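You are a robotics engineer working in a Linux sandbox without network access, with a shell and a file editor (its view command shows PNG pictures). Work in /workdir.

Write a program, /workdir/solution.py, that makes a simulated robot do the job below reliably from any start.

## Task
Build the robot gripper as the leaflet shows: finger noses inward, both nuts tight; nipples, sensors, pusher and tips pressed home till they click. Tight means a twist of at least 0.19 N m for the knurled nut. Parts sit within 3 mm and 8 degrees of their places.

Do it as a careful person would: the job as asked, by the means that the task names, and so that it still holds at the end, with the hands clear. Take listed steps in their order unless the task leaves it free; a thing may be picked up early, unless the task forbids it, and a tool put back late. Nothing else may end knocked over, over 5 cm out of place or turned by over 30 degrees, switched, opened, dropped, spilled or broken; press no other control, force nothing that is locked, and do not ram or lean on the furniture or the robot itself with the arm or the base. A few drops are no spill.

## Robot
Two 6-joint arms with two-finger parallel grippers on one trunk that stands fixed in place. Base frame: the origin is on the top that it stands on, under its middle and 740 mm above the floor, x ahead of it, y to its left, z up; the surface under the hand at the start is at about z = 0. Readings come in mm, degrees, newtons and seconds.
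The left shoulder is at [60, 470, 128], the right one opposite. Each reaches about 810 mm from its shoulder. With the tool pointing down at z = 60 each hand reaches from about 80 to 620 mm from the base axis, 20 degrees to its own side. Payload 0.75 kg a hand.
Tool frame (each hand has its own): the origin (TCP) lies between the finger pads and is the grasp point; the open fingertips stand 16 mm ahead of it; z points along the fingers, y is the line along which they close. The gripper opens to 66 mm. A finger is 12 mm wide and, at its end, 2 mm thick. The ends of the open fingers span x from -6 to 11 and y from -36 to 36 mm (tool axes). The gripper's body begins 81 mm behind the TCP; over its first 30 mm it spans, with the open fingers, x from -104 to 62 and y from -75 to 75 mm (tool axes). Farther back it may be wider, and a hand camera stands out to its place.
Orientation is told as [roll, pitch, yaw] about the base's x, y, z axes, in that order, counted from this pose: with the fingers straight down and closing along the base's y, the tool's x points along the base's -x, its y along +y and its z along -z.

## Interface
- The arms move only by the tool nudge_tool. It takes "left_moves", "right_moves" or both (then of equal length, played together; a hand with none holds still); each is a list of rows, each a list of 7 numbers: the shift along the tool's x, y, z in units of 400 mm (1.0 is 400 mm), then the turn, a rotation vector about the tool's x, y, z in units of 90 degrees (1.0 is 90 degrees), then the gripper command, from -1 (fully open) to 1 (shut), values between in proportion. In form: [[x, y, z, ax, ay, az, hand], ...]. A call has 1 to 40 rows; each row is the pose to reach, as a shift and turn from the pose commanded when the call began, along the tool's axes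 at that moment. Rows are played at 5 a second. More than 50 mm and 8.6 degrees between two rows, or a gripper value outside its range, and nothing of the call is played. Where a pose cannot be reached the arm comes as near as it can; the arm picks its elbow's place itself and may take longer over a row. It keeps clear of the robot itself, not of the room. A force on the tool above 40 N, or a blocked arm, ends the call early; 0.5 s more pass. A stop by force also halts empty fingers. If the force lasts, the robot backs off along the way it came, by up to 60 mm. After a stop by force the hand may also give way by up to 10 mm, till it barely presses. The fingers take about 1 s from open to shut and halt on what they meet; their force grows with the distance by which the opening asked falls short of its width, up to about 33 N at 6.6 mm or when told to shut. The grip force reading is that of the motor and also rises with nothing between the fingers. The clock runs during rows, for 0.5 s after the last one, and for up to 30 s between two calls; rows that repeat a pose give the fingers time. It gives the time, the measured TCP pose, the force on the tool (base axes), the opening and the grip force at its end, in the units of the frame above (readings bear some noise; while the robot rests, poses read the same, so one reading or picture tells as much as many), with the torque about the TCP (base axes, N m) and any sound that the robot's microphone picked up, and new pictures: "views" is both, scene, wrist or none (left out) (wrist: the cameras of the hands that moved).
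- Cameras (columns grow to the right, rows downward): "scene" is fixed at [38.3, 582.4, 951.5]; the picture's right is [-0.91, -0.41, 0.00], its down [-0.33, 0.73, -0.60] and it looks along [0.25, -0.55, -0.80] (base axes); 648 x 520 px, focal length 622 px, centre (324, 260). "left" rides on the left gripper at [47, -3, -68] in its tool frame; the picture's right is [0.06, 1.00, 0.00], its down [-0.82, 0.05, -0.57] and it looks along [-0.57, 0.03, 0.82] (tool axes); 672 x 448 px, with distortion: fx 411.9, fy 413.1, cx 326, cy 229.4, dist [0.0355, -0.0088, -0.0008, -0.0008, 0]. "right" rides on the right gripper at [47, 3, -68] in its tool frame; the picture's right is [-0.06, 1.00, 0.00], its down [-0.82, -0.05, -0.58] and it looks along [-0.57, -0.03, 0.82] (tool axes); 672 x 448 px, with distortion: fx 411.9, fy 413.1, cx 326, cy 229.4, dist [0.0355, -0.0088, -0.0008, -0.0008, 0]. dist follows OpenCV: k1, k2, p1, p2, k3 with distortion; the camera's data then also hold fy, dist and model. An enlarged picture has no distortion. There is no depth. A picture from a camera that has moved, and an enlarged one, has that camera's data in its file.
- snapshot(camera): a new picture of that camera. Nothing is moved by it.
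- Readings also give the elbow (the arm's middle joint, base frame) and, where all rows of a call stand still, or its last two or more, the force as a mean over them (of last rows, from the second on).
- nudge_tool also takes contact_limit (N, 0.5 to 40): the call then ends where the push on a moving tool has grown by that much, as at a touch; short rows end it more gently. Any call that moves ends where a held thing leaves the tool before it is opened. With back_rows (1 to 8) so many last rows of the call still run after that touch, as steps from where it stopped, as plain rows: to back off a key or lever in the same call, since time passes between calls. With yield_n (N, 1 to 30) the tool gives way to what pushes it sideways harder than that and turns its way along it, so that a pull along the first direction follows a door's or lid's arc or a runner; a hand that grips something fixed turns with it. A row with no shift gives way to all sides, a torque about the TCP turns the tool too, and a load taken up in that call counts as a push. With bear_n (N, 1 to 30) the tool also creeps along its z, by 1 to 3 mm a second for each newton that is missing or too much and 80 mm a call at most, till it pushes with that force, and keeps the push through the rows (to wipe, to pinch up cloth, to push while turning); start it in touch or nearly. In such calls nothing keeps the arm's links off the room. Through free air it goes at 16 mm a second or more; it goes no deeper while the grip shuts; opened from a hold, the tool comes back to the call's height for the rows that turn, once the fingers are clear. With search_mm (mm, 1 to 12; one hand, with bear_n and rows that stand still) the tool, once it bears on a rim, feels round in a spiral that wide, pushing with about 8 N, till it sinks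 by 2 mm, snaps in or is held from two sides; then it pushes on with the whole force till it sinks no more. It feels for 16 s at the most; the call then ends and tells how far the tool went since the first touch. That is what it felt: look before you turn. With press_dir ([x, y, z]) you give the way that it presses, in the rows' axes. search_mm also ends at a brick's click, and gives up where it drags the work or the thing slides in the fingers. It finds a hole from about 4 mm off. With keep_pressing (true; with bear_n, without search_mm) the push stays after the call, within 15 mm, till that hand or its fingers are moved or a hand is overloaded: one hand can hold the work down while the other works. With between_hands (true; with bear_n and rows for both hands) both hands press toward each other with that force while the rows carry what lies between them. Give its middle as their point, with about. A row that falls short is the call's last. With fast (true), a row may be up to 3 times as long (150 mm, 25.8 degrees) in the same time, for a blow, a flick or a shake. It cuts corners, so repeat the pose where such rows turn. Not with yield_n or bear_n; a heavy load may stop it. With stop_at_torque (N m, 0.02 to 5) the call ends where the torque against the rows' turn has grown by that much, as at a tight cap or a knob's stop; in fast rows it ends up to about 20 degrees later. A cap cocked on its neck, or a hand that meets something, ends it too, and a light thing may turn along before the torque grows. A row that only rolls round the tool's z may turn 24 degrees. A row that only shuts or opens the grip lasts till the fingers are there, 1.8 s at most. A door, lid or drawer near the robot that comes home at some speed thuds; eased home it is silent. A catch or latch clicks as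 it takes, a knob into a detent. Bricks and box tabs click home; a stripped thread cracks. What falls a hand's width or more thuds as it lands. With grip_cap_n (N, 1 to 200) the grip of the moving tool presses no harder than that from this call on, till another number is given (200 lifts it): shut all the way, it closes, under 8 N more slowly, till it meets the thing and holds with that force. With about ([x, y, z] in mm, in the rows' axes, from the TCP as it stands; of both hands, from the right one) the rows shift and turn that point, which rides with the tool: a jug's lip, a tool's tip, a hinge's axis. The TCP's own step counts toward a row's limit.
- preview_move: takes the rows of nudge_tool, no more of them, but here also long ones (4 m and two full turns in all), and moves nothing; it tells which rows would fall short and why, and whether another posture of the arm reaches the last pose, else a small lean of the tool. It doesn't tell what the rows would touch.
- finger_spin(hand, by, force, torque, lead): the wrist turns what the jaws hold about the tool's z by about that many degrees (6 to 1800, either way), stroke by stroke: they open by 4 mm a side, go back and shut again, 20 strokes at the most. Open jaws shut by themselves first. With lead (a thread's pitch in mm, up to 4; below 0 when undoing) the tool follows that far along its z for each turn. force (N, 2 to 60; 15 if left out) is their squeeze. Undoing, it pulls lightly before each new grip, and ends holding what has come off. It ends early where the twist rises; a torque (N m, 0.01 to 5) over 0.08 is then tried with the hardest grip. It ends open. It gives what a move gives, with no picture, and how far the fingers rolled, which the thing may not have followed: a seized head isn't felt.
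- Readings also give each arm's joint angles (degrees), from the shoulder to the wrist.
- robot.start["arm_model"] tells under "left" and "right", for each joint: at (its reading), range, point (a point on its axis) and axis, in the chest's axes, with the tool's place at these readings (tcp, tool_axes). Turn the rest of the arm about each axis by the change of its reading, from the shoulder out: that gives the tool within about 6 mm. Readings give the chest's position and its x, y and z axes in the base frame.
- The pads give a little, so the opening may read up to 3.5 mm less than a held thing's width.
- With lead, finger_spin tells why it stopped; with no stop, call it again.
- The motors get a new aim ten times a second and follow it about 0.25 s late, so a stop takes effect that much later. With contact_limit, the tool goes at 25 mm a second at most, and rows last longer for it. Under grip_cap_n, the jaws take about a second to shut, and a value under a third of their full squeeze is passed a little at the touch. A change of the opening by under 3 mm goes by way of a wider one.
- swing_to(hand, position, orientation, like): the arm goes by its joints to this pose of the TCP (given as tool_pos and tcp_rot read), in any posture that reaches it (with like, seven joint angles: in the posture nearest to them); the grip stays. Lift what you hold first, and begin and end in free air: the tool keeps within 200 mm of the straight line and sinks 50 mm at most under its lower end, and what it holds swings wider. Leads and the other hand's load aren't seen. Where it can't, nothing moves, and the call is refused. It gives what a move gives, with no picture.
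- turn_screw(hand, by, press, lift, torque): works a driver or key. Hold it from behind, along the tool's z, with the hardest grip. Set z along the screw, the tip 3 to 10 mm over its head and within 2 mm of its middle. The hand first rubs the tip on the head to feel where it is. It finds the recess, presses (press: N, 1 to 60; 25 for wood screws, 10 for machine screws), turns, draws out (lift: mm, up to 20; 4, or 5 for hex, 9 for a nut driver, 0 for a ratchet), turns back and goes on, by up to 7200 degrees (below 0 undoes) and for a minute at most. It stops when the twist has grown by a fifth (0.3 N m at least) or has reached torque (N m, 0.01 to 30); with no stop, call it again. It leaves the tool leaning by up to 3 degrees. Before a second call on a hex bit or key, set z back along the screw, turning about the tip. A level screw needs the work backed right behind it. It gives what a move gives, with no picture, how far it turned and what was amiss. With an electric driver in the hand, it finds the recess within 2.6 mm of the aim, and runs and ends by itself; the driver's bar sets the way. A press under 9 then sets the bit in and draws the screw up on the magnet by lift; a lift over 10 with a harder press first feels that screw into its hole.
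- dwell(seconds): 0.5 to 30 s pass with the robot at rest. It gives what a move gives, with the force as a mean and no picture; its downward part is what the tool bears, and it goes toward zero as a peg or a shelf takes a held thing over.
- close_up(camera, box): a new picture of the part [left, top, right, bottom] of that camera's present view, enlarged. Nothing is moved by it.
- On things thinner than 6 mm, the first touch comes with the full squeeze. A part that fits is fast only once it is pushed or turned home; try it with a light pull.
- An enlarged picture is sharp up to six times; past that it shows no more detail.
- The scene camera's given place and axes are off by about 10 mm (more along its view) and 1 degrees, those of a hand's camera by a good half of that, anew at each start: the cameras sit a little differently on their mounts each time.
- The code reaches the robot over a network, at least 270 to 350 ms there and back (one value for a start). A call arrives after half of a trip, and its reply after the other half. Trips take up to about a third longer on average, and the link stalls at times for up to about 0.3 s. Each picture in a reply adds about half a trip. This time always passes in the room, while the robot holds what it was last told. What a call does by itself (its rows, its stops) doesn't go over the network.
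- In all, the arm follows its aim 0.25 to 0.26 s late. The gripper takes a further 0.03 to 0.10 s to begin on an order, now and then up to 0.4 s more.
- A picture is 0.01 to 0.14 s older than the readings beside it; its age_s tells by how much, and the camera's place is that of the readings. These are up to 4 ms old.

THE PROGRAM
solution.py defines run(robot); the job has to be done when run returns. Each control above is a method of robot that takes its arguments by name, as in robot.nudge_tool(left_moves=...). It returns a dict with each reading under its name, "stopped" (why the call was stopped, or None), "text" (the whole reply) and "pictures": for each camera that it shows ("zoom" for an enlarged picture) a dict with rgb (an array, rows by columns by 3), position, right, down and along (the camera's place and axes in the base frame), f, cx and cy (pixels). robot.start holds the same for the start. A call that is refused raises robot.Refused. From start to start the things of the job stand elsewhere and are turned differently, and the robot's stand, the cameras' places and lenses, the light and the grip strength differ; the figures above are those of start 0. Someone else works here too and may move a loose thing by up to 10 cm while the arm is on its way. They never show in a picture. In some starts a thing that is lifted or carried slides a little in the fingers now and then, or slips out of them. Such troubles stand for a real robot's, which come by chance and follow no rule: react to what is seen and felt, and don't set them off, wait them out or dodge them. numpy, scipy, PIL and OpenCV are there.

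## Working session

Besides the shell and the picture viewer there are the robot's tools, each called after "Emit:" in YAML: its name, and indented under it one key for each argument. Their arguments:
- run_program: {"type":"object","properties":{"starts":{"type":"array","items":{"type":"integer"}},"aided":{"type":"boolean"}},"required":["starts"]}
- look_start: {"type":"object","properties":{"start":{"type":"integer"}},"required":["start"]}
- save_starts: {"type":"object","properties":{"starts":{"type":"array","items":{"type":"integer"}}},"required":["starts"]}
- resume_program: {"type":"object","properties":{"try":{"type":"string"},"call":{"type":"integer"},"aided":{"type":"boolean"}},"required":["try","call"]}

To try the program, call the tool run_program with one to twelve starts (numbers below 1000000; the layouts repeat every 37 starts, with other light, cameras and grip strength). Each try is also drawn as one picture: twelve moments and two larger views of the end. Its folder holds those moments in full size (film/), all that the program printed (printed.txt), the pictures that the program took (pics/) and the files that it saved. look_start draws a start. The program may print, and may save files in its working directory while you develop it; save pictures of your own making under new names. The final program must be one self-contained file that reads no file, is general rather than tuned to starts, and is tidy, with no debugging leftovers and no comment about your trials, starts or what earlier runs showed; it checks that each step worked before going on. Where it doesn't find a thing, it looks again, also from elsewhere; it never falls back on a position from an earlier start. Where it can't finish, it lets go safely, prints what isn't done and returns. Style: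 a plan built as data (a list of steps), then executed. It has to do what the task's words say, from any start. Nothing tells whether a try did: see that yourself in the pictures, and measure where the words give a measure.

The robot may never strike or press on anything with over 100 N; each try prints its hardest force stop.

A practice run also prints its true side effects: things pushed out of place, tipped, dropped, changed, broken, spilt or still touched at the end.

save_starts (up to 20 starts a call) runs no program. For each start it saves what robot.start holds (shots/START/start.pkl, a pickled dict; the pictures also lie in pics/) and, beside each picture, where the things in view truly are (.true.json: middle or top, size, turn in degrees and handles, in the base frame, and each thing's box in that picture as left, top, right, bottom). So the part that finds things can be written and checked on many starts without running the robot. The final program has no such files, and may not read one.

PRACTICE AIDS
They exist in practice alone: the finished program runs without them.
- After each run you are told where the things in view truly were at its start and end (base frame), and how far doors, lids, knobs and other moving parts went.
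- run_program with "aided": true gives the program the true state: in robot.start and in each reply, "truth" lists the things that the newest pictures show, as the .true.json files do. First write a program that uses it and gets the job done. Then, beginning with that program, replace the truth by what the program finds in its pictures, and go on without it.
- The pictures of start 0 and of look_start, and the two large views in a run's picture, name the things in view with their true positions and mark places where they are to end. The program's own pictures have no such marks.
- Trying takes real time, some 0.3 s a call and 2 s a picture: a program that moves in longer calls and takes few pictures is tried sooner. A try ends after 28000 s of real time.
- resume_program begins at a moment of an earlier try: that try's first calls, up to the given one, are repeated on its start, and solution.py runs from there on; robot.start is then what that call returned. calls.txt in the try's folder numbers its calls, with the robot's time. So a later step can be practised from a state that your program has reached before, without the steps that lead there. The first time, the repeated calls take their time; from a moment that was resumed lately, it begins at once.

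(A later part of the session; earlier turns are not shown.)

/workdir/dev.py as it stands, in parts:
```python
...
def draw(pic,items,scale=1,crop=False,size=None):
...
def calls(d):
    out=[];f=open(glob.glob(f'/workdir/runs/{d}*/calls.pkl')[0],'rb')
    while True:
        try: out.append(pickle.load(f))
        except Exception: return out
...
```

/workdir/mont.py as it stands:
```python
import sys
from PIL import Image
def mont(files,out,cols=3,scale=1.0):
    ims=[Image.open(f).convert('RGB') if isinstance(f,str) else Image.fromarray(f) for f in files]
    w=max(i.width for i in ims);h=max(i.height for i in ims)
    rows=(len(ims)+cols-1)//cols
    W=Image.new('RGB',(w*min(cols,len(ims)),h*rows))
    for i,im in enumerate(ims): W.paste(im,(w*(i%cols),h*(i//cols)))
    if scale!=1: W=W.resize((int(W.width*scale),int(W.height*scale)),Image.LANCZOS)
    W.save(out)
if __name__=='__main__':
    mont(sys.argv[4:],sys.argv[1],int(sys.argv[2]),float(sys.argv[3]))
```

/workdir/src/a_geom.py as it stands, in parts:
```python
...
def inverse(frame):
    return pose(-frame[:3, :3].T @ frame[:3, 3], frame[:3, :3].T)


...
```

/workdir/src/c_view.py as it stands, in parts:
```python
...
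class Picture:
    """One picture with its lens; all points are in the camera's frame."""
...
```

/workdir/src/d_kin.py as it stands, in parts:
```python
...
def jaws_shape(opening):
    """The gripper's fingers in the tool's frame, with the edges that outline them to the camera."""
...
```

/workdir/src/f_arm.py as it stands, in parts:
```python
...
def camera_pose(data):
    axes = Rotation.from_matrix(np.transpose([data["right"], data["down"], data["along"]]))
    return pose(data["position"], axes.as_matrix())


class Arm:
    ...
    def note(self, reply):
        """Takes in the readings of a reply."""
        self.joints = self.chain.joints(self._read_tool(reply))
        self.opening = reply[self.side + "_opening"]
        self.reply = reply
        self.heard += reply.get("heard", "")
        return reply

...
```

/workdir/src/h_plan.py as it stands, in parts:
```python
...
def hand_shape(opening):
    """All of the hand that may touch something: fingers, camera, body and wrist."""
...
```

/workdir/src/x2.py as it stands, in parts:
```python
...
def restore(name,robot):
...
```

```bash
cd /workdir && sed 's/  */ /g' runs/015*/log.txt | cut -d']' -f1 | sed 's/.* r //; s/ t .*miss//' | paste - - - - - -; python3 -c "
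from dev import *
b=restore('runs/010_start10/state.pkl',None);a=b.arms[1];ims=[]
for n,name,k,r in calls('015')[:8]:
    if 'right_tool_pos' in r: a.note(r)
    if 'zoom' in r['pictures']:
        p=r['pictures']['zoom'];pic=Picture(p);pic.rgb=(255*(pic.rgb/255.)**0.5).astype(np.uint8);ims.append(draw(pic,[(hand_shape(66),inverse(camera_pose(p))@a.tool),(jaws_shape(66),inverse(camera_pose(p))@a.tool)]))
mont(ims,'/tmp/a.png',2,1.2)"
```

```text
g1 [-1. 0.4 -1.2	g2 [-1.3 0.7 1.1	s [-0.7 0.1 -0.6	s [ 2.1 -0.1 1.7	s [-0.3 -0.6 -0.7	g3 [ 0. -0.1 -0.9
g1 [0.9 0.6 0.3	g2 [ 0.5 0.4 -0.3	s [-0.2 -1. -0.1	s [-0.2 0.3 -0.1	s [0.7 1.1 2.2	g3 [-1.3 -0.4 -1.3
g1 [-0.4 -0.6 -0. 	g2 [ 0.7 0.4 -1.2	s [-0.7 -0.1 -0.2	s [-0.2 0.2 -0.2	s [0.7 0.5 0.7	g3 [-0.3 -0.3 0.9
g1 [-0.2 0.3 0.1	g2 [ 0.9 -0.4 -0.3	s [ 0.2 0.5 -0.4	s [ 0.4 -0.3 0.5	s [-0.8 -0.7 -1.4	g3 [ 0.1 -0.3 0.8
g1 [0. 1.2 0. 	g2 [-0.1 -0.8 -0.6	s [ 1.6 -0.5 -0.7	s [ 0. -0.2 1. 	s [-1.2 -0.4 -1. 	g3 [1.2 0.9 0.3
g1 [-0.3 0.3 2.6	g2 [0.6 0.7 0.1	s [-0.3 -0.2 0.6	s [ 0.6 0.4 -1.6	s [-0.5 0. 0.2	g3 [-0.7 -0.5 -0.8
g1 [1.5 0.6 0.8	g2 [ 0. -0.1 -1.1	s [-0.3 -0.3 -1.4	s [-0.4 -0. 1.2	s [-0.5 1. -0.8	g3 [-0.6 -1.3 -0.2
g1 [ 1.4 0.2 -1.3	g2 [-0.4 0.5 0.3	s [ 0.1 0.2 -0.4	s [-0.5 -0.2 1.9	s [-0.3 0.3 -0.4	g3 [-0.4 0.5 -0.5
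g1 [ 0.7 0.2 -0.3	g2 [-1.1 -0.8 -0.4	s [-0.3 0.3 -1. 	s [0.7 0.9 1.4	s [-0.4 -0.4 -1.7	g3 [-0.4 0. -0.8
g1 [ 0.4 1.3 -0.4	g2 [0.3 0. 0.1	s [-0.3 -0.6 -1.6	s [ 1.3 -0.3 3.5	s [-1.2 0.9 -1.8	g3 [-0.7 -0. -0.9
g1 [ 8.6 1.3 54.7	g2 [11.7 3.1 60. 				
```

View /tmp/a.png

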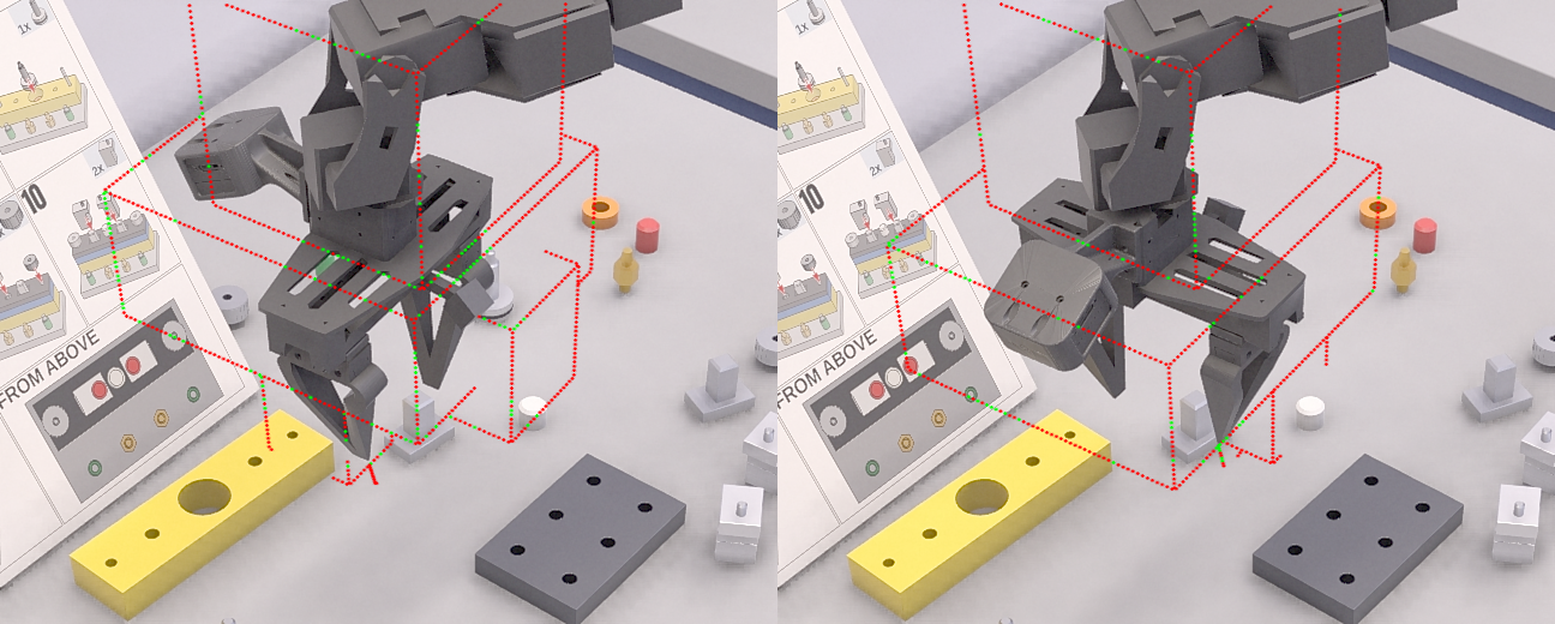

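```bash
cd /workdir && ls && wc -l src/*.py && cat mk.sh
```

```text
an1.py
an10.py
an11.py
an12.py
an13.py
an14.py
an15.py
an2.py
an3.py
an4.py
an5.py
an6.py
an7.py
an8.py
an9.py
dev.py
dry.py
mk.sh
mont.py
pics
pics.py
runs
sf2.py
shapefit.py
shots
solution.py
src
start0
sv.py
  229 src/a_geom.py
   75 src/b_parts.py
  228 src/c_view.py
  127 src/d_kin.py
  285 src/e_world.py
  141 src/f_arm.py
   21 src/g_survey.py
  145 src/h_plan.py
  193 src/i_job.py
   37 src/x2.py
 1481 total
#!/bin/bash
cd /workdir; cat src/[a-w]_*.py src/x2.py "$@" > solution.py
```

```bash
cd /workdir && cat src/a_geom.py src/b_parts.py
```

```text
"""Builds the robot gripper of the leaflet with two soft arms and their hand cameras.

Lengths are in mm and angles in degrees; poses are 4 x 4 matrices.
"""
import itertools
from dataclasses import dataclass, replace
from functools import cache, cached_property

import cv2
import numpy as np
from scipy.linalg import block_diag
from scipy.spatial import ConvexHull
from scipy.spatial.transform import Rotation

# ---------------------------------------------------------------- geometry

UP = np.array([0.0, 0.0, 1.0])
RAD = np.pi / 180


def turn(vector):
    """Rotation matrix of a rotation vector."""
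    return cv2.Rodrigues(np.asarray(vector, float) * RAD)[0]


def turn_vector(matrix):
    return Rotation.from_matrix(matrix[:3, :3]).as_rotvec(degrees=True)


def pose(position=(0, 0, 0), rotation=None):
    result = np.eye(4)
    result[:3, 3] = position
    if rotation is not None:
        result[:3, :3] = rotation
    return result


def flat_pose(x, y, z=0.0, yaw=0.0):
    return pose((x, y, z), turn((0, 0, yaw)))


def inverse(frame):
    return pose(-frame[:3, :3].T @ frame[:3, 3], frame[:3, :3].T)


def apply(frame, points):
    return np.asarray(points, float) @ frame[:3, :3].T + frame[:3, 3]


def shifted(frame, shift):
    return pose(frame[:3, 3] + shift, frame[:3, :3])


def nudged(frame, twist):
    """The frame after a shift and a turn along its own axes."""
    return frame @ pose(twist[:3], turn(twist[3:]))


def twist_between(first, second):
    step = inverse(first) @ second
    return np.r_[step[:3, 3], turn_vector(step)]


def carry(frame):
    """The matrix that tells a twist of the outer axes along the axes of this frame."""
    result = np.zeros((6, 6))
    result[:3, :3] = result[3:, 3:] = frame[:3, :3].T
    result[:3, 3:] = frame[:3, :3].T @ np.cross(frame[:3, 3], np.eye(3)) * RAD
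    return result


def spread(*deviations):
    """The covariance of independent errors."""
    return np.diag(np.square(np.array(deviations, float)))


def yaw_of(frame):
    return np.degrees(np.arctan2(frame[1, 0] - frame[0, 1], frame[0, 0] + frame[1, 1]))


def levelled(frame, height=0.0):
    return flat_pose(frame[0, 3], frame[1, 3], height, yaw_of(frame))


def lean_of(frame):
    return np.degrees(np.arccos(np.clip(frame[2, 2], -1, 1)))


def wrap(angle, period=360.0):
    return (angle + period / 2) % period - period / 2


def length(vectors):
    return np.linalg.norm(vectors, axis=-1)


def unit(vectors):
    return vectors / np.maximum(length(vectors), 1e-9)[..., None]


def turn_onto(first, second):
    """The smallest rotation that takes one direction to another."""
    axis = np.cross(first, second)
    if length(axis) < 1e-9:
        axis = np.cross(first, (0.6, 0.8, 0.01))
    return turn(unit(axis) * np.degrees(np.arccos(np.clip(np.dot(first, second), -1, 1))))


# ---------------------------------------------------------------- shapes

def polygon(radius, corners, x=0.0, y=0.0):
    angles = np.arange(corners) * 2 * np.pi / corners
    return np.c_[x + radius * np.cos(angles), y + radius * np.sin(angles)]


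def rectangle(size_x, size_y, x=0.0, y=0.0):
    return np.array([(1, 1), (-1, 1), (-1, -1), (1, -1)]) * (size_x / 2, size_y / 2) + (x, y)


def at_height(outline, z):
    return np.c_[outline, np.full(len(outline), float(z))]


class Shape:
    """Convex solids, and the edges of them that a camera can see."""

    FACES = 14

    def __init__(self):
        self.solids, self.lines, self.circles, self.cones = [], [], [], []
        self.planes = np.zeros((0, self.FACES, 4))
        self.corners = np.zeros((0, 3))
        self._creases = {}

    def solid(self, corners):
        planes = np.unique(ConvexHull(corners).equations.round(4), axis=0)
        self.planes = np.r_[self.planes, np.resize(planes, (1, self.FACES, 4))]
        self.solids.append(corners)
        self.corners = np.r_[self.corners, corners]
        self.middle = (self.corners.min(0) + self.corners.max(0)) / 2
        self.radius = length(self.corners - self.middle).max()
        return self

    def loop(self, outline, z):
        corners = at_height(outline, z)
        self.lines += zip(corners, np.roll(corners, 1, 0))
        return self

    def prism(self, outline, low, high, top=None):
        top = outline if top is None else top
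        self.lines += zip(at_height(outline, low), at_height(top, high))
        if top is outline:
            self.loop(outline, low)
        return self.loop(top, high).solid(np.r_[at_height(outline, low), at_height(top, high)])

    def lathe(self, profile, x=0.0, y=0.0):
        """A turned body, from its (radius, height) pairs."""
        self.circles += [(x, y, z, r) for r, z in profile]
        for (r0, z0), (r1, z1) in zip(profile, profile[1:]):
            if z1 > z0:
                self.cones.append((x, y, r0, z0, r1, z1))
                self.solid(np.r_[at_height(polygon(r0, 12, x, y), z0),
                                 at_height(polygon(r1, 12, x, y), z1)])
        return self

    def holes(self, radius, z, places):
        self.circles += [(x, y, z, radius) for x, y in places]
        return self

    def distances(self, points):
        """About how far each point (own frame) is from the shape; below zero inside it."""
        return (self.planes[..., :3] @ points.T + self.planes[..., 3:]).max(1).min(0)

    def hides(self, points, eye, grow=-0.12):
        """Which of the points this shape hides from the eye (both in its own frame)."""
        hidden = np.zeros(len(points), bool)
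        rays = unit(points - eye)
        near = length(np.cross(rays, self.middle - eye)) < self.radius + abs(grow) + 1
        if near.any():
            normals = self.planes[..., :3].reshape(-1, 3).astype(np.float32)
            offsets = (self.planes[..., 3].ravel() - grow).astype(np.float32)
            shape = (-1,) + self.planes.shape[:2]
            start = (points[near].astype(np.float32) @ normals.T + offsets).reshape(shape)
            slope = (normals @ eye.astype(np.float32) + offsets).reshape(shape) - start
            crossing = -start / np.where(abs(slope) < 1e-6, np.float32(1e-6), slope)
            inward = slope <= -1e-6
            enter = np.where(inward, crossing, 0).max(2).clip(0)
            leave = np.where(inward, 1, crossing).min(2).clip(None, 1)
            hidden[near] = (enter < leave).any(1)
        return hidden

    @staticmethod
    def _along(lines, spacing):
        rows = [np.zeros((0, 6))]
        for start, end in lines:
            count = int(round(length(end - start) / spacing))
            if count:
                share = (np.arange(count)[:, None] + 0.5) / count
                rows.append(np.c_[start + share * (end - start),
                                  np.tile(unit(end - start), (count, 1))])
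        return np.concatenate(rows)

    def creases(self, spacing):
        if spacing not in self._creases:
            rows = [self._along(self.lines, spacing)]
            for x, y, z, radius in self.circles:
                ring = polygon(1, max(6, int(2 * np.pi * radius / spacing)))
                rows.append(np.c_[at_height(ring * radius + (x, y), z),
                                  at_height(ring[:, ::-1] * (-1, 1), 0)])
            self._creases[spacing] = np.concatenate(rows)
        return self._creases[spacing]

    def edges(self, eye, spacing):
        """Points on the edges and outlines that show from the eye, and their directions."""
        spacing = 2 ** (round(2 * np.log2(spacing)) / 2)
        outlines = []
        for x, y, r0, z0, r1, z1 in self.cones:
            reach = np.hypot(eye[0] - x, eye[1] - y)
            radius = r0 + (r1 - r0) * (eye[2] - z0) / (z1 - z0)
            if abs(radius) < reach:
                for side in (-1, 1):
                    angle = np.arctan2(eye[1] - y, eye[0] - x) + side * np.arccos(radius / reach)
                    c, s = np.cos(angle), np.sin(angle)
                    outlines.append((np.array([x + r0 * c, y + r0 * s, z0]),
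                                     np.array([x + r1 * c, y + r1 * s, z1])))
        rows = np.r_[self.creases(spacing), self._along(outlines, spacing)]
        rows = rows[~self.hides(rows[:, :3], eye)]
        return rows[:, :3], rows[:, 3:]


# ---------------------------------------------------------------- the parts

STUD_X, DOWEL_X, SLIDE_X, STACK_Y, PORT_Y = 74, 42, 33, 22, -32
FLANGE_TOP, HOUSING_TOP, GUIDE_TOP, COVER_TOP, STUD_TOP = 14, 38, 52, 61, 74
FINGER_PIN_X = 12.3


def pair(x, y=0):
    return [(-x, y), (x, y)]


def flange_shape():
    shape = Shape().prism(rectangle(184, 100), 0.2, FLANGE_TOP - 0.2)
    shape.holes(4.15, FLANGE_TOP - 0.2, pair(21, PORT_Y) + pair(63, PORT_Y) + pair(DOWEL_X, STACK_Y))
    for x, y in pair(STUD_X, STACK_Y):
        shape.lathe([(2.9, FLANGE_TOP), (2.9, STUD_TOP - 1.2), (1.8, STUD_TOP)], x, y)
    return shape.lathe([(6, FLANGE_TOP), (6, 20.8), (4.9, 21.9)], 0, STACK_Y)


def plate_shape(height, bore, window=None):
    shape = Shape().prism(rectangle(172, 46), 0, height)
    shape.holes(3.55, height, pair(STUD_X)).holes(bore, height, [(0, 0)])
    if window is None:
        return shape.holes(4.4, height, pair(DOWEL_X))
    for x, y in pair(SLIDE_X):
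        shape.loop(rectangle(*window, x, y), height)
    return shape


def finger_shape():
    shape = Shape().prism(rectangle(24, 24), 0, 30.3).loop(rectangle(24, 24), 15.5)
    shape.prism(rectangle(32.7, 24, 4.35), 30.3, 39.9)
    return shape.lathe([(3, 40), (3, 47), (2, 48)], FINGER_PIN_X)


def leaflet_shape():
    shape = Shape()
    face = np.array([(0, -210, 0), (0, 210, 0), (130, 210, 282), (130, -210, 282)], float)
    shape.lines += zip(face, np.roll(face, 1, 0))
    return shape.solid(np.r_[face, face[:2] + (195, 0, 0)])


SHAPES = {
    "leaflet": leaflet_shape(),
    "trunk": Shape().lathe([(56, 0), (56, 40), (42, 40), (42, 100), (25, 100), (25, 600)]),
    "mount": Shape().prism(polygon(109, 16)[1::2], 0, 9).lathe([(68, 9), (68, 82), (55, 82), (55, 160)]),
    "flange": flange_shape(),
    "rack": Shape().prism(rectangle(111.7, 73.7), 0, 16).holes(
        4.1, 16, list(itertools.product((-38, 0, 38), (-19, 19)))),
    "housing": plate_shape(24, 15.9),
    "guide": plate_shape(14, 7.05, (39.7, 25.6)),
    "cover": plate_shape(8.7, 7.05, (26, 16.2)),
    "sensor": Shape().lathe([(4, 1), (4, 10), (7, 10), (7, 27), (6, 28), (4, 28), (4, 35), (3, 36)]),
    "nipple": Shape().lathe([(3.95, 1), (3.95, 10)]).prism(polygon(8.6, 6), 10, 22).lathe(
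        [(3.5, 22), (3.5, 26), (4.6, 26), (3.2, 33)]),
    "ring": Shape().lathe([(13, 0), (13, 10)]).holes(6.5, 10, [(0, 0)]),
    "pin": Shape().lathe([(4, 0.8), (4, 28.5), (2.55, 30)]),
    "piston": Shape().lathe([(15.5, 0.3), (15.5, 2.7), (15.5, 5.8), (15.5, 11), (6, 11), (6, 38.5),
                             (4.7, 39.9), (3, 39.9), (3, 47), (2, 48)]),
    "slide": Shape().prism(rectangle(38, 24), 0, 8.7).prism(rectangle(14.1, 14.1), 8.7, 34.4).prism(
        rectangle(14.1, 14.1), 34.4, 35.9, rectangle(11.1, 11.1)),
    "pusher": Shape().lathe([(9, 0), (9, 12.9), (7, 14.9)]),
    "nut": Shape().lathe([(7, 0), (7, 6), (13, 6), (13, 18)]).holes(3.25, 18, [(0, 0)]),
    "finger": finger_shape(),
    "tip": Shape().lathe([(8, 0), (8, 18.1), (6, 20.1)]),
}

SYMMETRY = {"flange": 360, "leaflet": 360, "finger": 360, "rack": 180, "housing": 180, "guide": 180,
            "cover": 180, "slide": 180, "nipple": 60}
LARGE = {"flange": 1, "rack": 1, "housing": 1, "guide": 1, "cover": 1}
SMALL = {"sensor": 2, "nipple": 2, "ring": 1, "pin": 2, "piston": 1, "slide": 2, "pusher": 1,
         "nut": 2, "finger": 2, "tip": 2}
TINTS = {"housing": (0.11, 1.0), "guide": (-0.4, -0.6), "nipple": (0.22, 0.7), "sensor": (-0.45, 0.3),
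         "ring": (0.5, 0.55), "tip": (0.9, 0.0)}
```

```bash
cd /workdir && cat src/c_view.py src/d_kin.py
```

```text
# ---------------------------------------------------------------- pictures

class Picture:
    """One picture with its lens; all points are in the camera's frame."""

    def __init__(self, data):
        self.focal = np.array([data["f"], data.get("fy", data["f"])], float)
        self.centre = np.array([data["cx"], data["cy"]], float) - 0.5
        self.dist = np.array(data.get("dist", np.zeros(5)), float)
        self.rgb = np.asarray(data["rgb"])
        self.size = np.array(self.rgb.shape[1::-1])
        self.smooth = cv2.GaussianBlur(self.rgb.astype(np.float32), (0, 0), 0.7)
        steps = length(self.smooth[::3, 2:] - self.smooth[::3, :-2]) / 2
        self.grain = float(np.median(steps)) + 0.35
        self.blocked = np.zeros(self.rgb.shape[:2], bool)
        self._ridges = {}

    def _bend(self, flat):
        k1, k2, p1, p2 = self.dist[:4]
        x, y = flat[..., 0], flat[..., 1]
        r2 = np.minimum(x * x + y * y, 1.5)
        radial = k1 * r2 + k2 * r2 * r2
        return np.stack([x * radial + 2 * p1 * x * y + p2 * (r2 + 2 * x * x),
                         y * radial + 2 * p2 * x * y + p1 * (r2 + 2 * y * y)], -1)

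    def project(self, points):
        flat = points[..., :2] / np.maximum(points[..., 2:], 1.0)
        return (flat + self._bend(flat.clip(-1.2, 1.2))) * self.focal + self.centre

    def rays(self, pixels):
        bent = (np.asarray(pixels, float) - self.centre) / self.focal
        flat = bent - self._bend(bent - self._bend(bent))
        return np.concatenate([flat, np.ones(flat.shape[:-1] + (1,))], -1)

    def shows(self, pixels, margin=3):
        inside = ((pixels >= margin) & (pixels <= self.size - 1 - margin)).all(-1)
        cells = np.clip(pixels.round().astype(int), 0, self.size - 1)
        return inside & ~self.blocked[cells[..., 1], cells[..., 0]]

    def sample(self, pixels, image=None):
        pixels = pixels.astype(np.float32)
        return cv2.remap(self.smooth if image is None else image, pixels[..., 0], pixels[..., 1],
                         cv2.INTER_LINEAR, borderMode=cv2.BORDER_REPLICATE)

    def cover(self, placed, grow=0):
        """Which pixels the (shape, frame) pairs cover."""
        mask = np.zeros(self.rgb.shape[:2], np.uint8)
        for shape, frame in placed:
            for solid in shape.solids:
                seen = apply(frame, solid)
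                if seen[:, 2].max() > 5:
                    corners = self.project(seen).clip(-3e4, 3e4).round().astype(np.int32)
                    cv2.fillConvexPoly(mask, cv2.convexHull(corners), 1)
        brush = cv2.getStructuringElement(cv2.MORPH_ELLIPSE, (2 * abs(grow) + 1,) * 2)
        return (cv2.dilate if grow > 0 else cv2.erode)(mask, brush) > 0

    def outline(self, shape, frame, others=(), gap=4.0):
        """The shape's visible edge points (own frame), their pixels and their normals there."""
        distance = max(length(apply(frame, shape.middle)), 60)
        points, ways = shape.edges(inverse(frame)[:3, 3], gap * distance / self.focal[0])
        seen = apply(frame, points)
        pixels = self.project(seen)
        along = self.project(seen + 0.1 * ways @ frame[:3, :3].T) - pixels
        keep = self.shows(pixels) & (seen[:, 2] > 15)
        keep &= length(along) > 0.02 * self.focal[0] / np.maximum(seen[:, 2], 15)
        for other, other_frame in others:
            if keep.any():
                back = inverse(other_frame)
                keep[keep] = ~other.hides(apply(back, seen[keep]), back[:3, 3])
        return points[keep], pixels[keep], unit(along[keep])[:, ::-1] * (1, -1)

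    def find_edges(self, pixels, normals, reach):
        """For each pixel: how far along its normal the likeliest edge lies, and how clear it is."""
        if not len(pixels):
            return np.zeros(0), np.zeros(0)
        steps = np.arange(-np.ceil(reach) - 2, np.ceil(reach) + 2.1, 0.5)
        line = pixels[:, None] + steps[:, None] * normals[:, None]
        aside = normals[:, None, ::-1] * (1.3, -1.3)
        profile = (self.sample(line - aside) + self.sample(line) + self.sample(line + aside)) / 3
        slope = length(profile[:, 4:] - profile[:, :-4] + profile[:, 3:-1] - profile[:, 1:-3]) / 3
        before, middle, after, steps = slope[:, :-2], slope[:, 1:-1], slope[:, 2:], steps[3:-3]
        clear = np.maximum(middle / self.grain - 1.0, 0)
        clear = np.where((middle >= before) & (middle > after), clear / (clear + 2.0), 0)
        best = (clear * np.exp(-(steps / reach) ** 2)).argmax(1)
        pick = np.arange(len(pixels)), best
        bend = np.minimum(before[pick] - 2 * middle[pick] + after[pick], -1e-6)
        fine = np.clip(0.25 * (before[pick] - after[pick]) / bend, -0.3, 0.3)
        return steps[best] + fine, clear[pick]

    @cached_property
    def gradient(self):
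        """How sharp an edge each pixel lies on (in grains), and the angle of its normal."""
        dx = cv2.Sobel(self.smooth, -1, 1, 0, scale=1 / 8)
        dy = cv2.Sobel(self.smooth, -1, 0, 1, scale=1 / 8)
        broad = np.hypot(*(length(cv2.GaussianBlur(d, (0, 0), 4)) for d in (dx, dy)))
        even = cv2.GaussianBlur((dx * dx - dy * dy).sum(2), (0, 0), 0.8)
        odd = cv2.GaussianBlur(2 * (dx * dy).sum(2), (0, 0), 0.8)
        return (np.hypot(even, odd) ** 0.5 - broad) / self.grain, np.arctan2(odd, even) / 2

    def ridges(self, scale):
        """For eight directions, a shrunken map of where an edge of that direction is near."""
        if scale not in self._ridges:
            strength, angle = self.gradient
            clear = np.maximum(strength - 0.8, 0) * ~self.blocked
            clear = clear / (clear + 1.0)
            maps = []
            for index in range(8):
                layer = clear * np.maximum(np.cos(2 * angle - np.float32(index * np.pi / 4)), 0) ** 2
                layer = cv2.GaussianBlur(layer, (0, 0), 0.7)
                layer = cv2.dilate(layer, np.ones((2 * scale - 1,) * 2))[::scale, ::scale]
                maps.append(cv2.GaussianBlur(layer, (0, 0), 0.7))
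            maps = np.array(maps)
            self._ridges[scale] = maps - 0.5 * np.roll(maps, 4, 0)
        return self._ridges[scale]

    def likely_shifts(self, shape, frame, radius, scale=1, others=(), count=3):
        """The best (score, pixel shift) pairs for laying the shape's edges on the picture's."""
        _, pixels, normals = self.outline(shape, frame, others, 2.0 + scale)
        if len(pixels) < 8:
            return []
        skip = len(pixels) // 250 + 1
        pixels, normals = pixels[::skip], normals[::skip]
        span = int(min(radius, 200) / scale) + 1
        cells = (pixels / scale).round().astype(int)
        low, high = cells.min(0) - span, cells.max(0) + span + 1
        maps = self.ridges(scale)
        window = np.zeros((8, *(high - low)[::-1]), np.float32)
        part = maps[:, max(low[1], 0):high[1], max(low[0], 0):high[0]]
        left, top = np.maximum(-low, 0)
        window[:, top:top + part.shape[1], left:left + part.shape[2]] = part
        layers = (np.arctan2(normals[:, 1], normals[:, 0]) * 8 / np.pi).round().astype(int) % 8
        side = 2 * span + 1
        score = sum(window[layer, y:y + side, x:x + side]
                    for layer, (x, y) in zip(layers, cells - span - low)) / len(cells)
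        rows, columns = np.nonzero(score >= cv2.dilate(score, np.ones((5, 5))))
        order = np.argsort(-score[rows, columns])[:count]
        return [(float(score[rows[i], columns[i]]), scale * (np.array([columns[i], rows[i]]) - span))
                for i in order]

    def swung(self, frame, point, shift):
        """The frame turned about the camera so that its point moves by so many pixels."""
        seen = apply(frame, point)
        pixel = self.project(seen).clip(0, self.size)
        return pose(rotation=turn_onto(unit(self.rays(pixel)), unit(self.rays(pixel + shift)))) @ frame

    def match(self, shape, frame, reach, others=(), gap=4.0):
        points, pixels, normals = self.outline(shape, frame, others, gap)
        offsets, clear = self.find_edges(pixels, normals, reach)
        return Match(self, frame, points, pixels + offsets[:, None] * normals, normals, clear)

    def fit(self, shape, frame, slack, reaches=(6, 4, 2.5, 1.5), others=(), anchor=None):
        """Lays the shape on the picture's edges; slack is the covariance of the anchor."""
        anchor = frame if anchor is None else anchor
        hold = np.linalg.inv(slack)
        for reach in reaches:
            match = self.match(shape, frame, reach, others)
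            if len(match.points) < 6:
                break
            for _ in range(3):
                stiffness, pull = match.equations(frame, reach)
                frame = nudged(frame, np.linalg.solve(
                    stiffness + hold, pull - hold @ twist_between(anchor, frame)))
        return self.match(shape, frame, 1.5, others)

    def seek(self, shape, frame, slack, others=(), yaws=None, tries=2):
        """The best match of the shape within three deviations of where it is expected."""
        zoom = self.focal[0] / max(apply(frame, shape.middle)[2], 60)
        radius = 3 * np.sqrt(np.linalg.eigvalsh(slack[:3, :3])[-1]) * zoom
        scale = int(np.clip(min(radius / 12, shape.radius * zoom / 20), 1, 4))
        step = np.degrees((2 + 2 * scale) / (shape.radius * zoom))
        span = min(2.5 * np.sqrt(slack[5, 5]), 180) if yaws is None else yaws / 2
        count = round(span / step) if shape.lines else 0
        guesses = []
        for yaw in np.arange(-count, count + 1) * step:
            turned = frame @ flat_pose(0, 0, 0, yaw)
            guesses += [(score, turned, shift)
                        for score, shift in self.likely_shifts(shape, turned, radius, scale, others, 2)]
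        best = self.fit(shape, frame, slack, (3, 2, 1.5), others)
        for _, turned, shift in sorted(guesses, key=lambda guess: -guess[0])[:tries]:
            reaches = (12, 8, 5, 3, 2, 1.5)[4 - scale:]
            match = self.fit(shape, self.swung(turned, shape.middle, shift), slack, reaches, others, turned)
            best = max(best, match, key=lambda option: option.evidence)
        return best


@dataclass
class Match:
    """Edge points of a shape laid at a frame, each paired with an edge of the picture."""
    picture: Picture
    frame: np.ndarray
    points: np.ndarray
    found: np.ndarray
    normals: np.ndarray
    clear: np.ndarray

    def errors(self, frame):
        pixels = self.picture.project(apply(frame, self.points))
        return ((self.found - pixels) * self.normals).sum(1)

    def equations(self, frame, reach):
        """Normal equations for a twist of the shape along its own axes."""
        seen = apply(frame, self.points)
        across = self.normals * self.picture.focal / seen[:, 2:]
        push = np.c_[across, -(across * seen[:, :2]).sum(1) / seen[:, 2]] @ frame[:3, :3]
        slopes = np.c_[push, np.cross(self.points, push) * RAD]
        errors = self.errors(frame)
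        scatter = 0.2 + 0.25 * reach
        weights = self.clear / (1 + (errors / scatter) ** 2) ** 1.5 / (1.5 * scatter) ** 2
        return slopes.T @ (slopes * weights[:, None]), slopes.T @ (weights * errors)

    def sighting(self):
        """The frame that the picture alone tells, and how firmly it tells each of six ways."""
        stiffness, pull = self.equations(self.frame, 1.5)
        return nudged(self.frame, np.linalg.solve(stiffness + 0.1 * np.eye(6), pull)), stiffness

    @cached_property
    def quality(self):
        """The share of the expected edges that the picture bears out."""
        if len(self.points) < 6:
            return 0.0
        near = np.exp(-0.5 * (self.errors(self.frame) / 0.9) ** 2)
        return float(np.mean(np.minimum(self.clear / 0.35, 1) * near))

    @property
    def evidence(self):
        return (self.quality - 0.4) * np.sqrt(len(self.points))


# ---------------------------------------------------------------- arm kinematics

TOOL_DOWN = np.diag([-1.0, 1.0, -1.0])
UPPER_ARM = np.array([59.55, 0.0, 300.0])
FOREARM = 300.0
HAND = 199.7
JOINT_AXES = np.array([(0, 0, 1), (0, 1, 0), (0, 1, 0), (0, 0, 1), (0, 1, 0), (0, 0, 1)], float)
LINKS = np.array([(0, 0, 0), UPPER_ARM, (0, 0, FOREARM), (0, 0, 0), (0, 0, 0), (0, 0, HAND)])
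JOINT_LOW = np.array([-150, -90, 22, -100, 12, -171])
JOINT_HIGH = np.array([150, 67, 168, 100, 122, 171])


def tool_rotation(yaw, lean=0.0):
    """The tool pointing down, its camera looking along yaw, its fingers leaning that way."""
    return turn((0, 0, yaw)) @ turn((0, -lean, 0)) @ TOOL_DOWN


class Chain:
    """The six joints of one arm."""

    def __init__(self, shoulder):
        self.shoulder = np.asarray(shoulder, float)

    def walk(self, joints):
        """The tool's pose, and a point on each joint's axis with that axis."""
        rotation, point, points, axes = np.eye(3), self.shoulder, [], []
        for angle, axis, link in zip(joints, JOINT_AXES, LINKS):
            points.append(point)
            axes.append(rotation @ axis)
            rotation = rotation @ turn(axis * angle)
            point = point + rotation @ link
        return pose(point, rotation), np.array(points), np.array(axes)

    def tool(self, joints):
        return self.walk(joints)[0]

    def levers(self, joints):
        """Each joint's torque (N m) for a force of one newton on the tool, by base axis."""
        tool, points, axes = self.walk(joints)
        return np.cross(axes, tool[:3, 3] - points) / 1000

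    def joints(self, tool):
        """The elbow-up posture for a pose; beyond reach, the arm stretched toward it."""
        wrist = tool[:3, 3] - HAND * tool[:3, 2] - self.shoulder
        upper, bend = length(UPPER_ARM), np.arctan2(UPPER_ARM[0], UPPER_ARM[2])
        elbow = np.arccos(np.clip((wrist @ wrist - upper ** 2 - FOREARM ** 2)
                                  / (2 * upper * FOREARM), -1, 1))
        lift = (np.arctan2(length(wrist[:2]), wrist[2])
                - np.arctan2(FOREARM * np.sin(elbow), upper + FOREARM * np.cos(elbow)))
        arm = np.degrees([np.arctan2(wrist[1], wrist[0]), lift - bend, elbow + bend])
        rest = turn((0, -arm[1] - arm[2], 0)) @ turn((0, 0, -arm[0])) @ tool[:3, :3]
        return np.r_[arm, np.degrees([np.arctan2(rest[1, 2], rest[0, 2]),
                                      np.arccos(np.clip(rest[2, 2], -1, 1)),
                                      np.arctan2(rest[2, 1], -rest[2, 0])])]

    def weight(self, joints):
        """The torque (N m) that the arm's own weight puts on each joint."""
        tool, points, axes = self.walk(joints)
        torques = np.zeros(6)
        for centre, mass, carriers in (((points[1] + points[2]) / 2, 0.8, 2),
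                                       ((points[2] + points[3]) / 2, 0.7, 3),
                                       (points[3] + 90 * tool[:3, 2], 0.9, 6)):
            torques[:carriers] -= np.cross(axes, centre - points)[:carriers, 2] * mass * 9.81e-3
        return torques


def jaws_shape(opening):
    """The gripper's fingers in the tool's frame, with the edges that outline them to the camera."""
    blade = np.array([(-25.7, 6.6, -50), (-1.9, -0.08, 15.47), (8.11, -0.08, 15.47),
                      (8.11, 1.53, 15.47), (14.15, 15.12, -15), (21.1, 30.7, -50),
                      (-1.9, 1.53, 15.47), (-25.7, 30.7, -50), (21.1, 6.6, -50)])
    root = np.array([(x, y, z) for x, z in ((16, -30), (26, -46), (-20, -30), (26, -55))
                     for y in (12, 70)])
    shape = Shape()
    for side in (1, -1):
        corners = (blade + (0, opening / 2, 0)) * (1, side, 1)
        shape.lines += zip(corners[:4], corners[1:5])
        shape.solid(corners).solid((root + (0, opening / 2, 0)) * (1, side, 1))
    return shape


class TrueChain(Chain):
    """An arm with the errors that its readings do not show.

    These are six joint offsets, the give of four joints under weight, the sideways offset of the
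    last joint, and the twist of the camera on its mount.
    """

    DOUBTS = np.r_[[3.0] * 6, 0.1, 0.2, 0.3, 0.3, 1.5, 1.5, 4, 5, 7, 0.5, 0.5, 0.5]

    def __init__(self, shoulder, mount):
        super().__init__(shoulder)
        self.given_mount = mount
        self.errors = np.zeros(len(self.DOUBTS))

    @property
    def mount(self):
        return nudged(self.given_mount, self.errors[12:])

    def _bent(self, joints):
        return self.errors[:6] + np.r_[0, self.errors[6:10], 0] * self.weight(joints)

    def _offset(self, roll):
        return turn((0, 0, -roll)) @ np.r_[self.errors[10:12], 0]

    def true_tool(self, joints):
        """Where the tool is at these readings."""
        true = joints + self._bent(joints)
        return self.tool(true) @ pose(self._offset(true[5]))

    def readings_for(self, tool):
        """What the joints read when the tool truly is at this pose."""
        true = self.joints(tool @ pose(-self._offset(self.joints(tool)[5])))
        return true - self._bent(true - self._bent(true - self._bent(true)))

    def camera(self, joints):
        return self.true_tool(joints) @ self.mount

    def camera_slopes(self, joints):
        """The camera's twist for one unit of each error."""
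        true = joints + self._bent(joints)
        _, points, axes = self.walk(true)
        turns = carry(self.camera(joints)) @ np.c_[np.cross(points, axes) * RAD, axes].T
        aside = carry(flat_pose(0, 0, 0, true[5]) @ self.mount)[:, :2]
        return np.c_[turns, (turns * self.weight(joints))[:, 1:5], aside, np.eye(6)]
```

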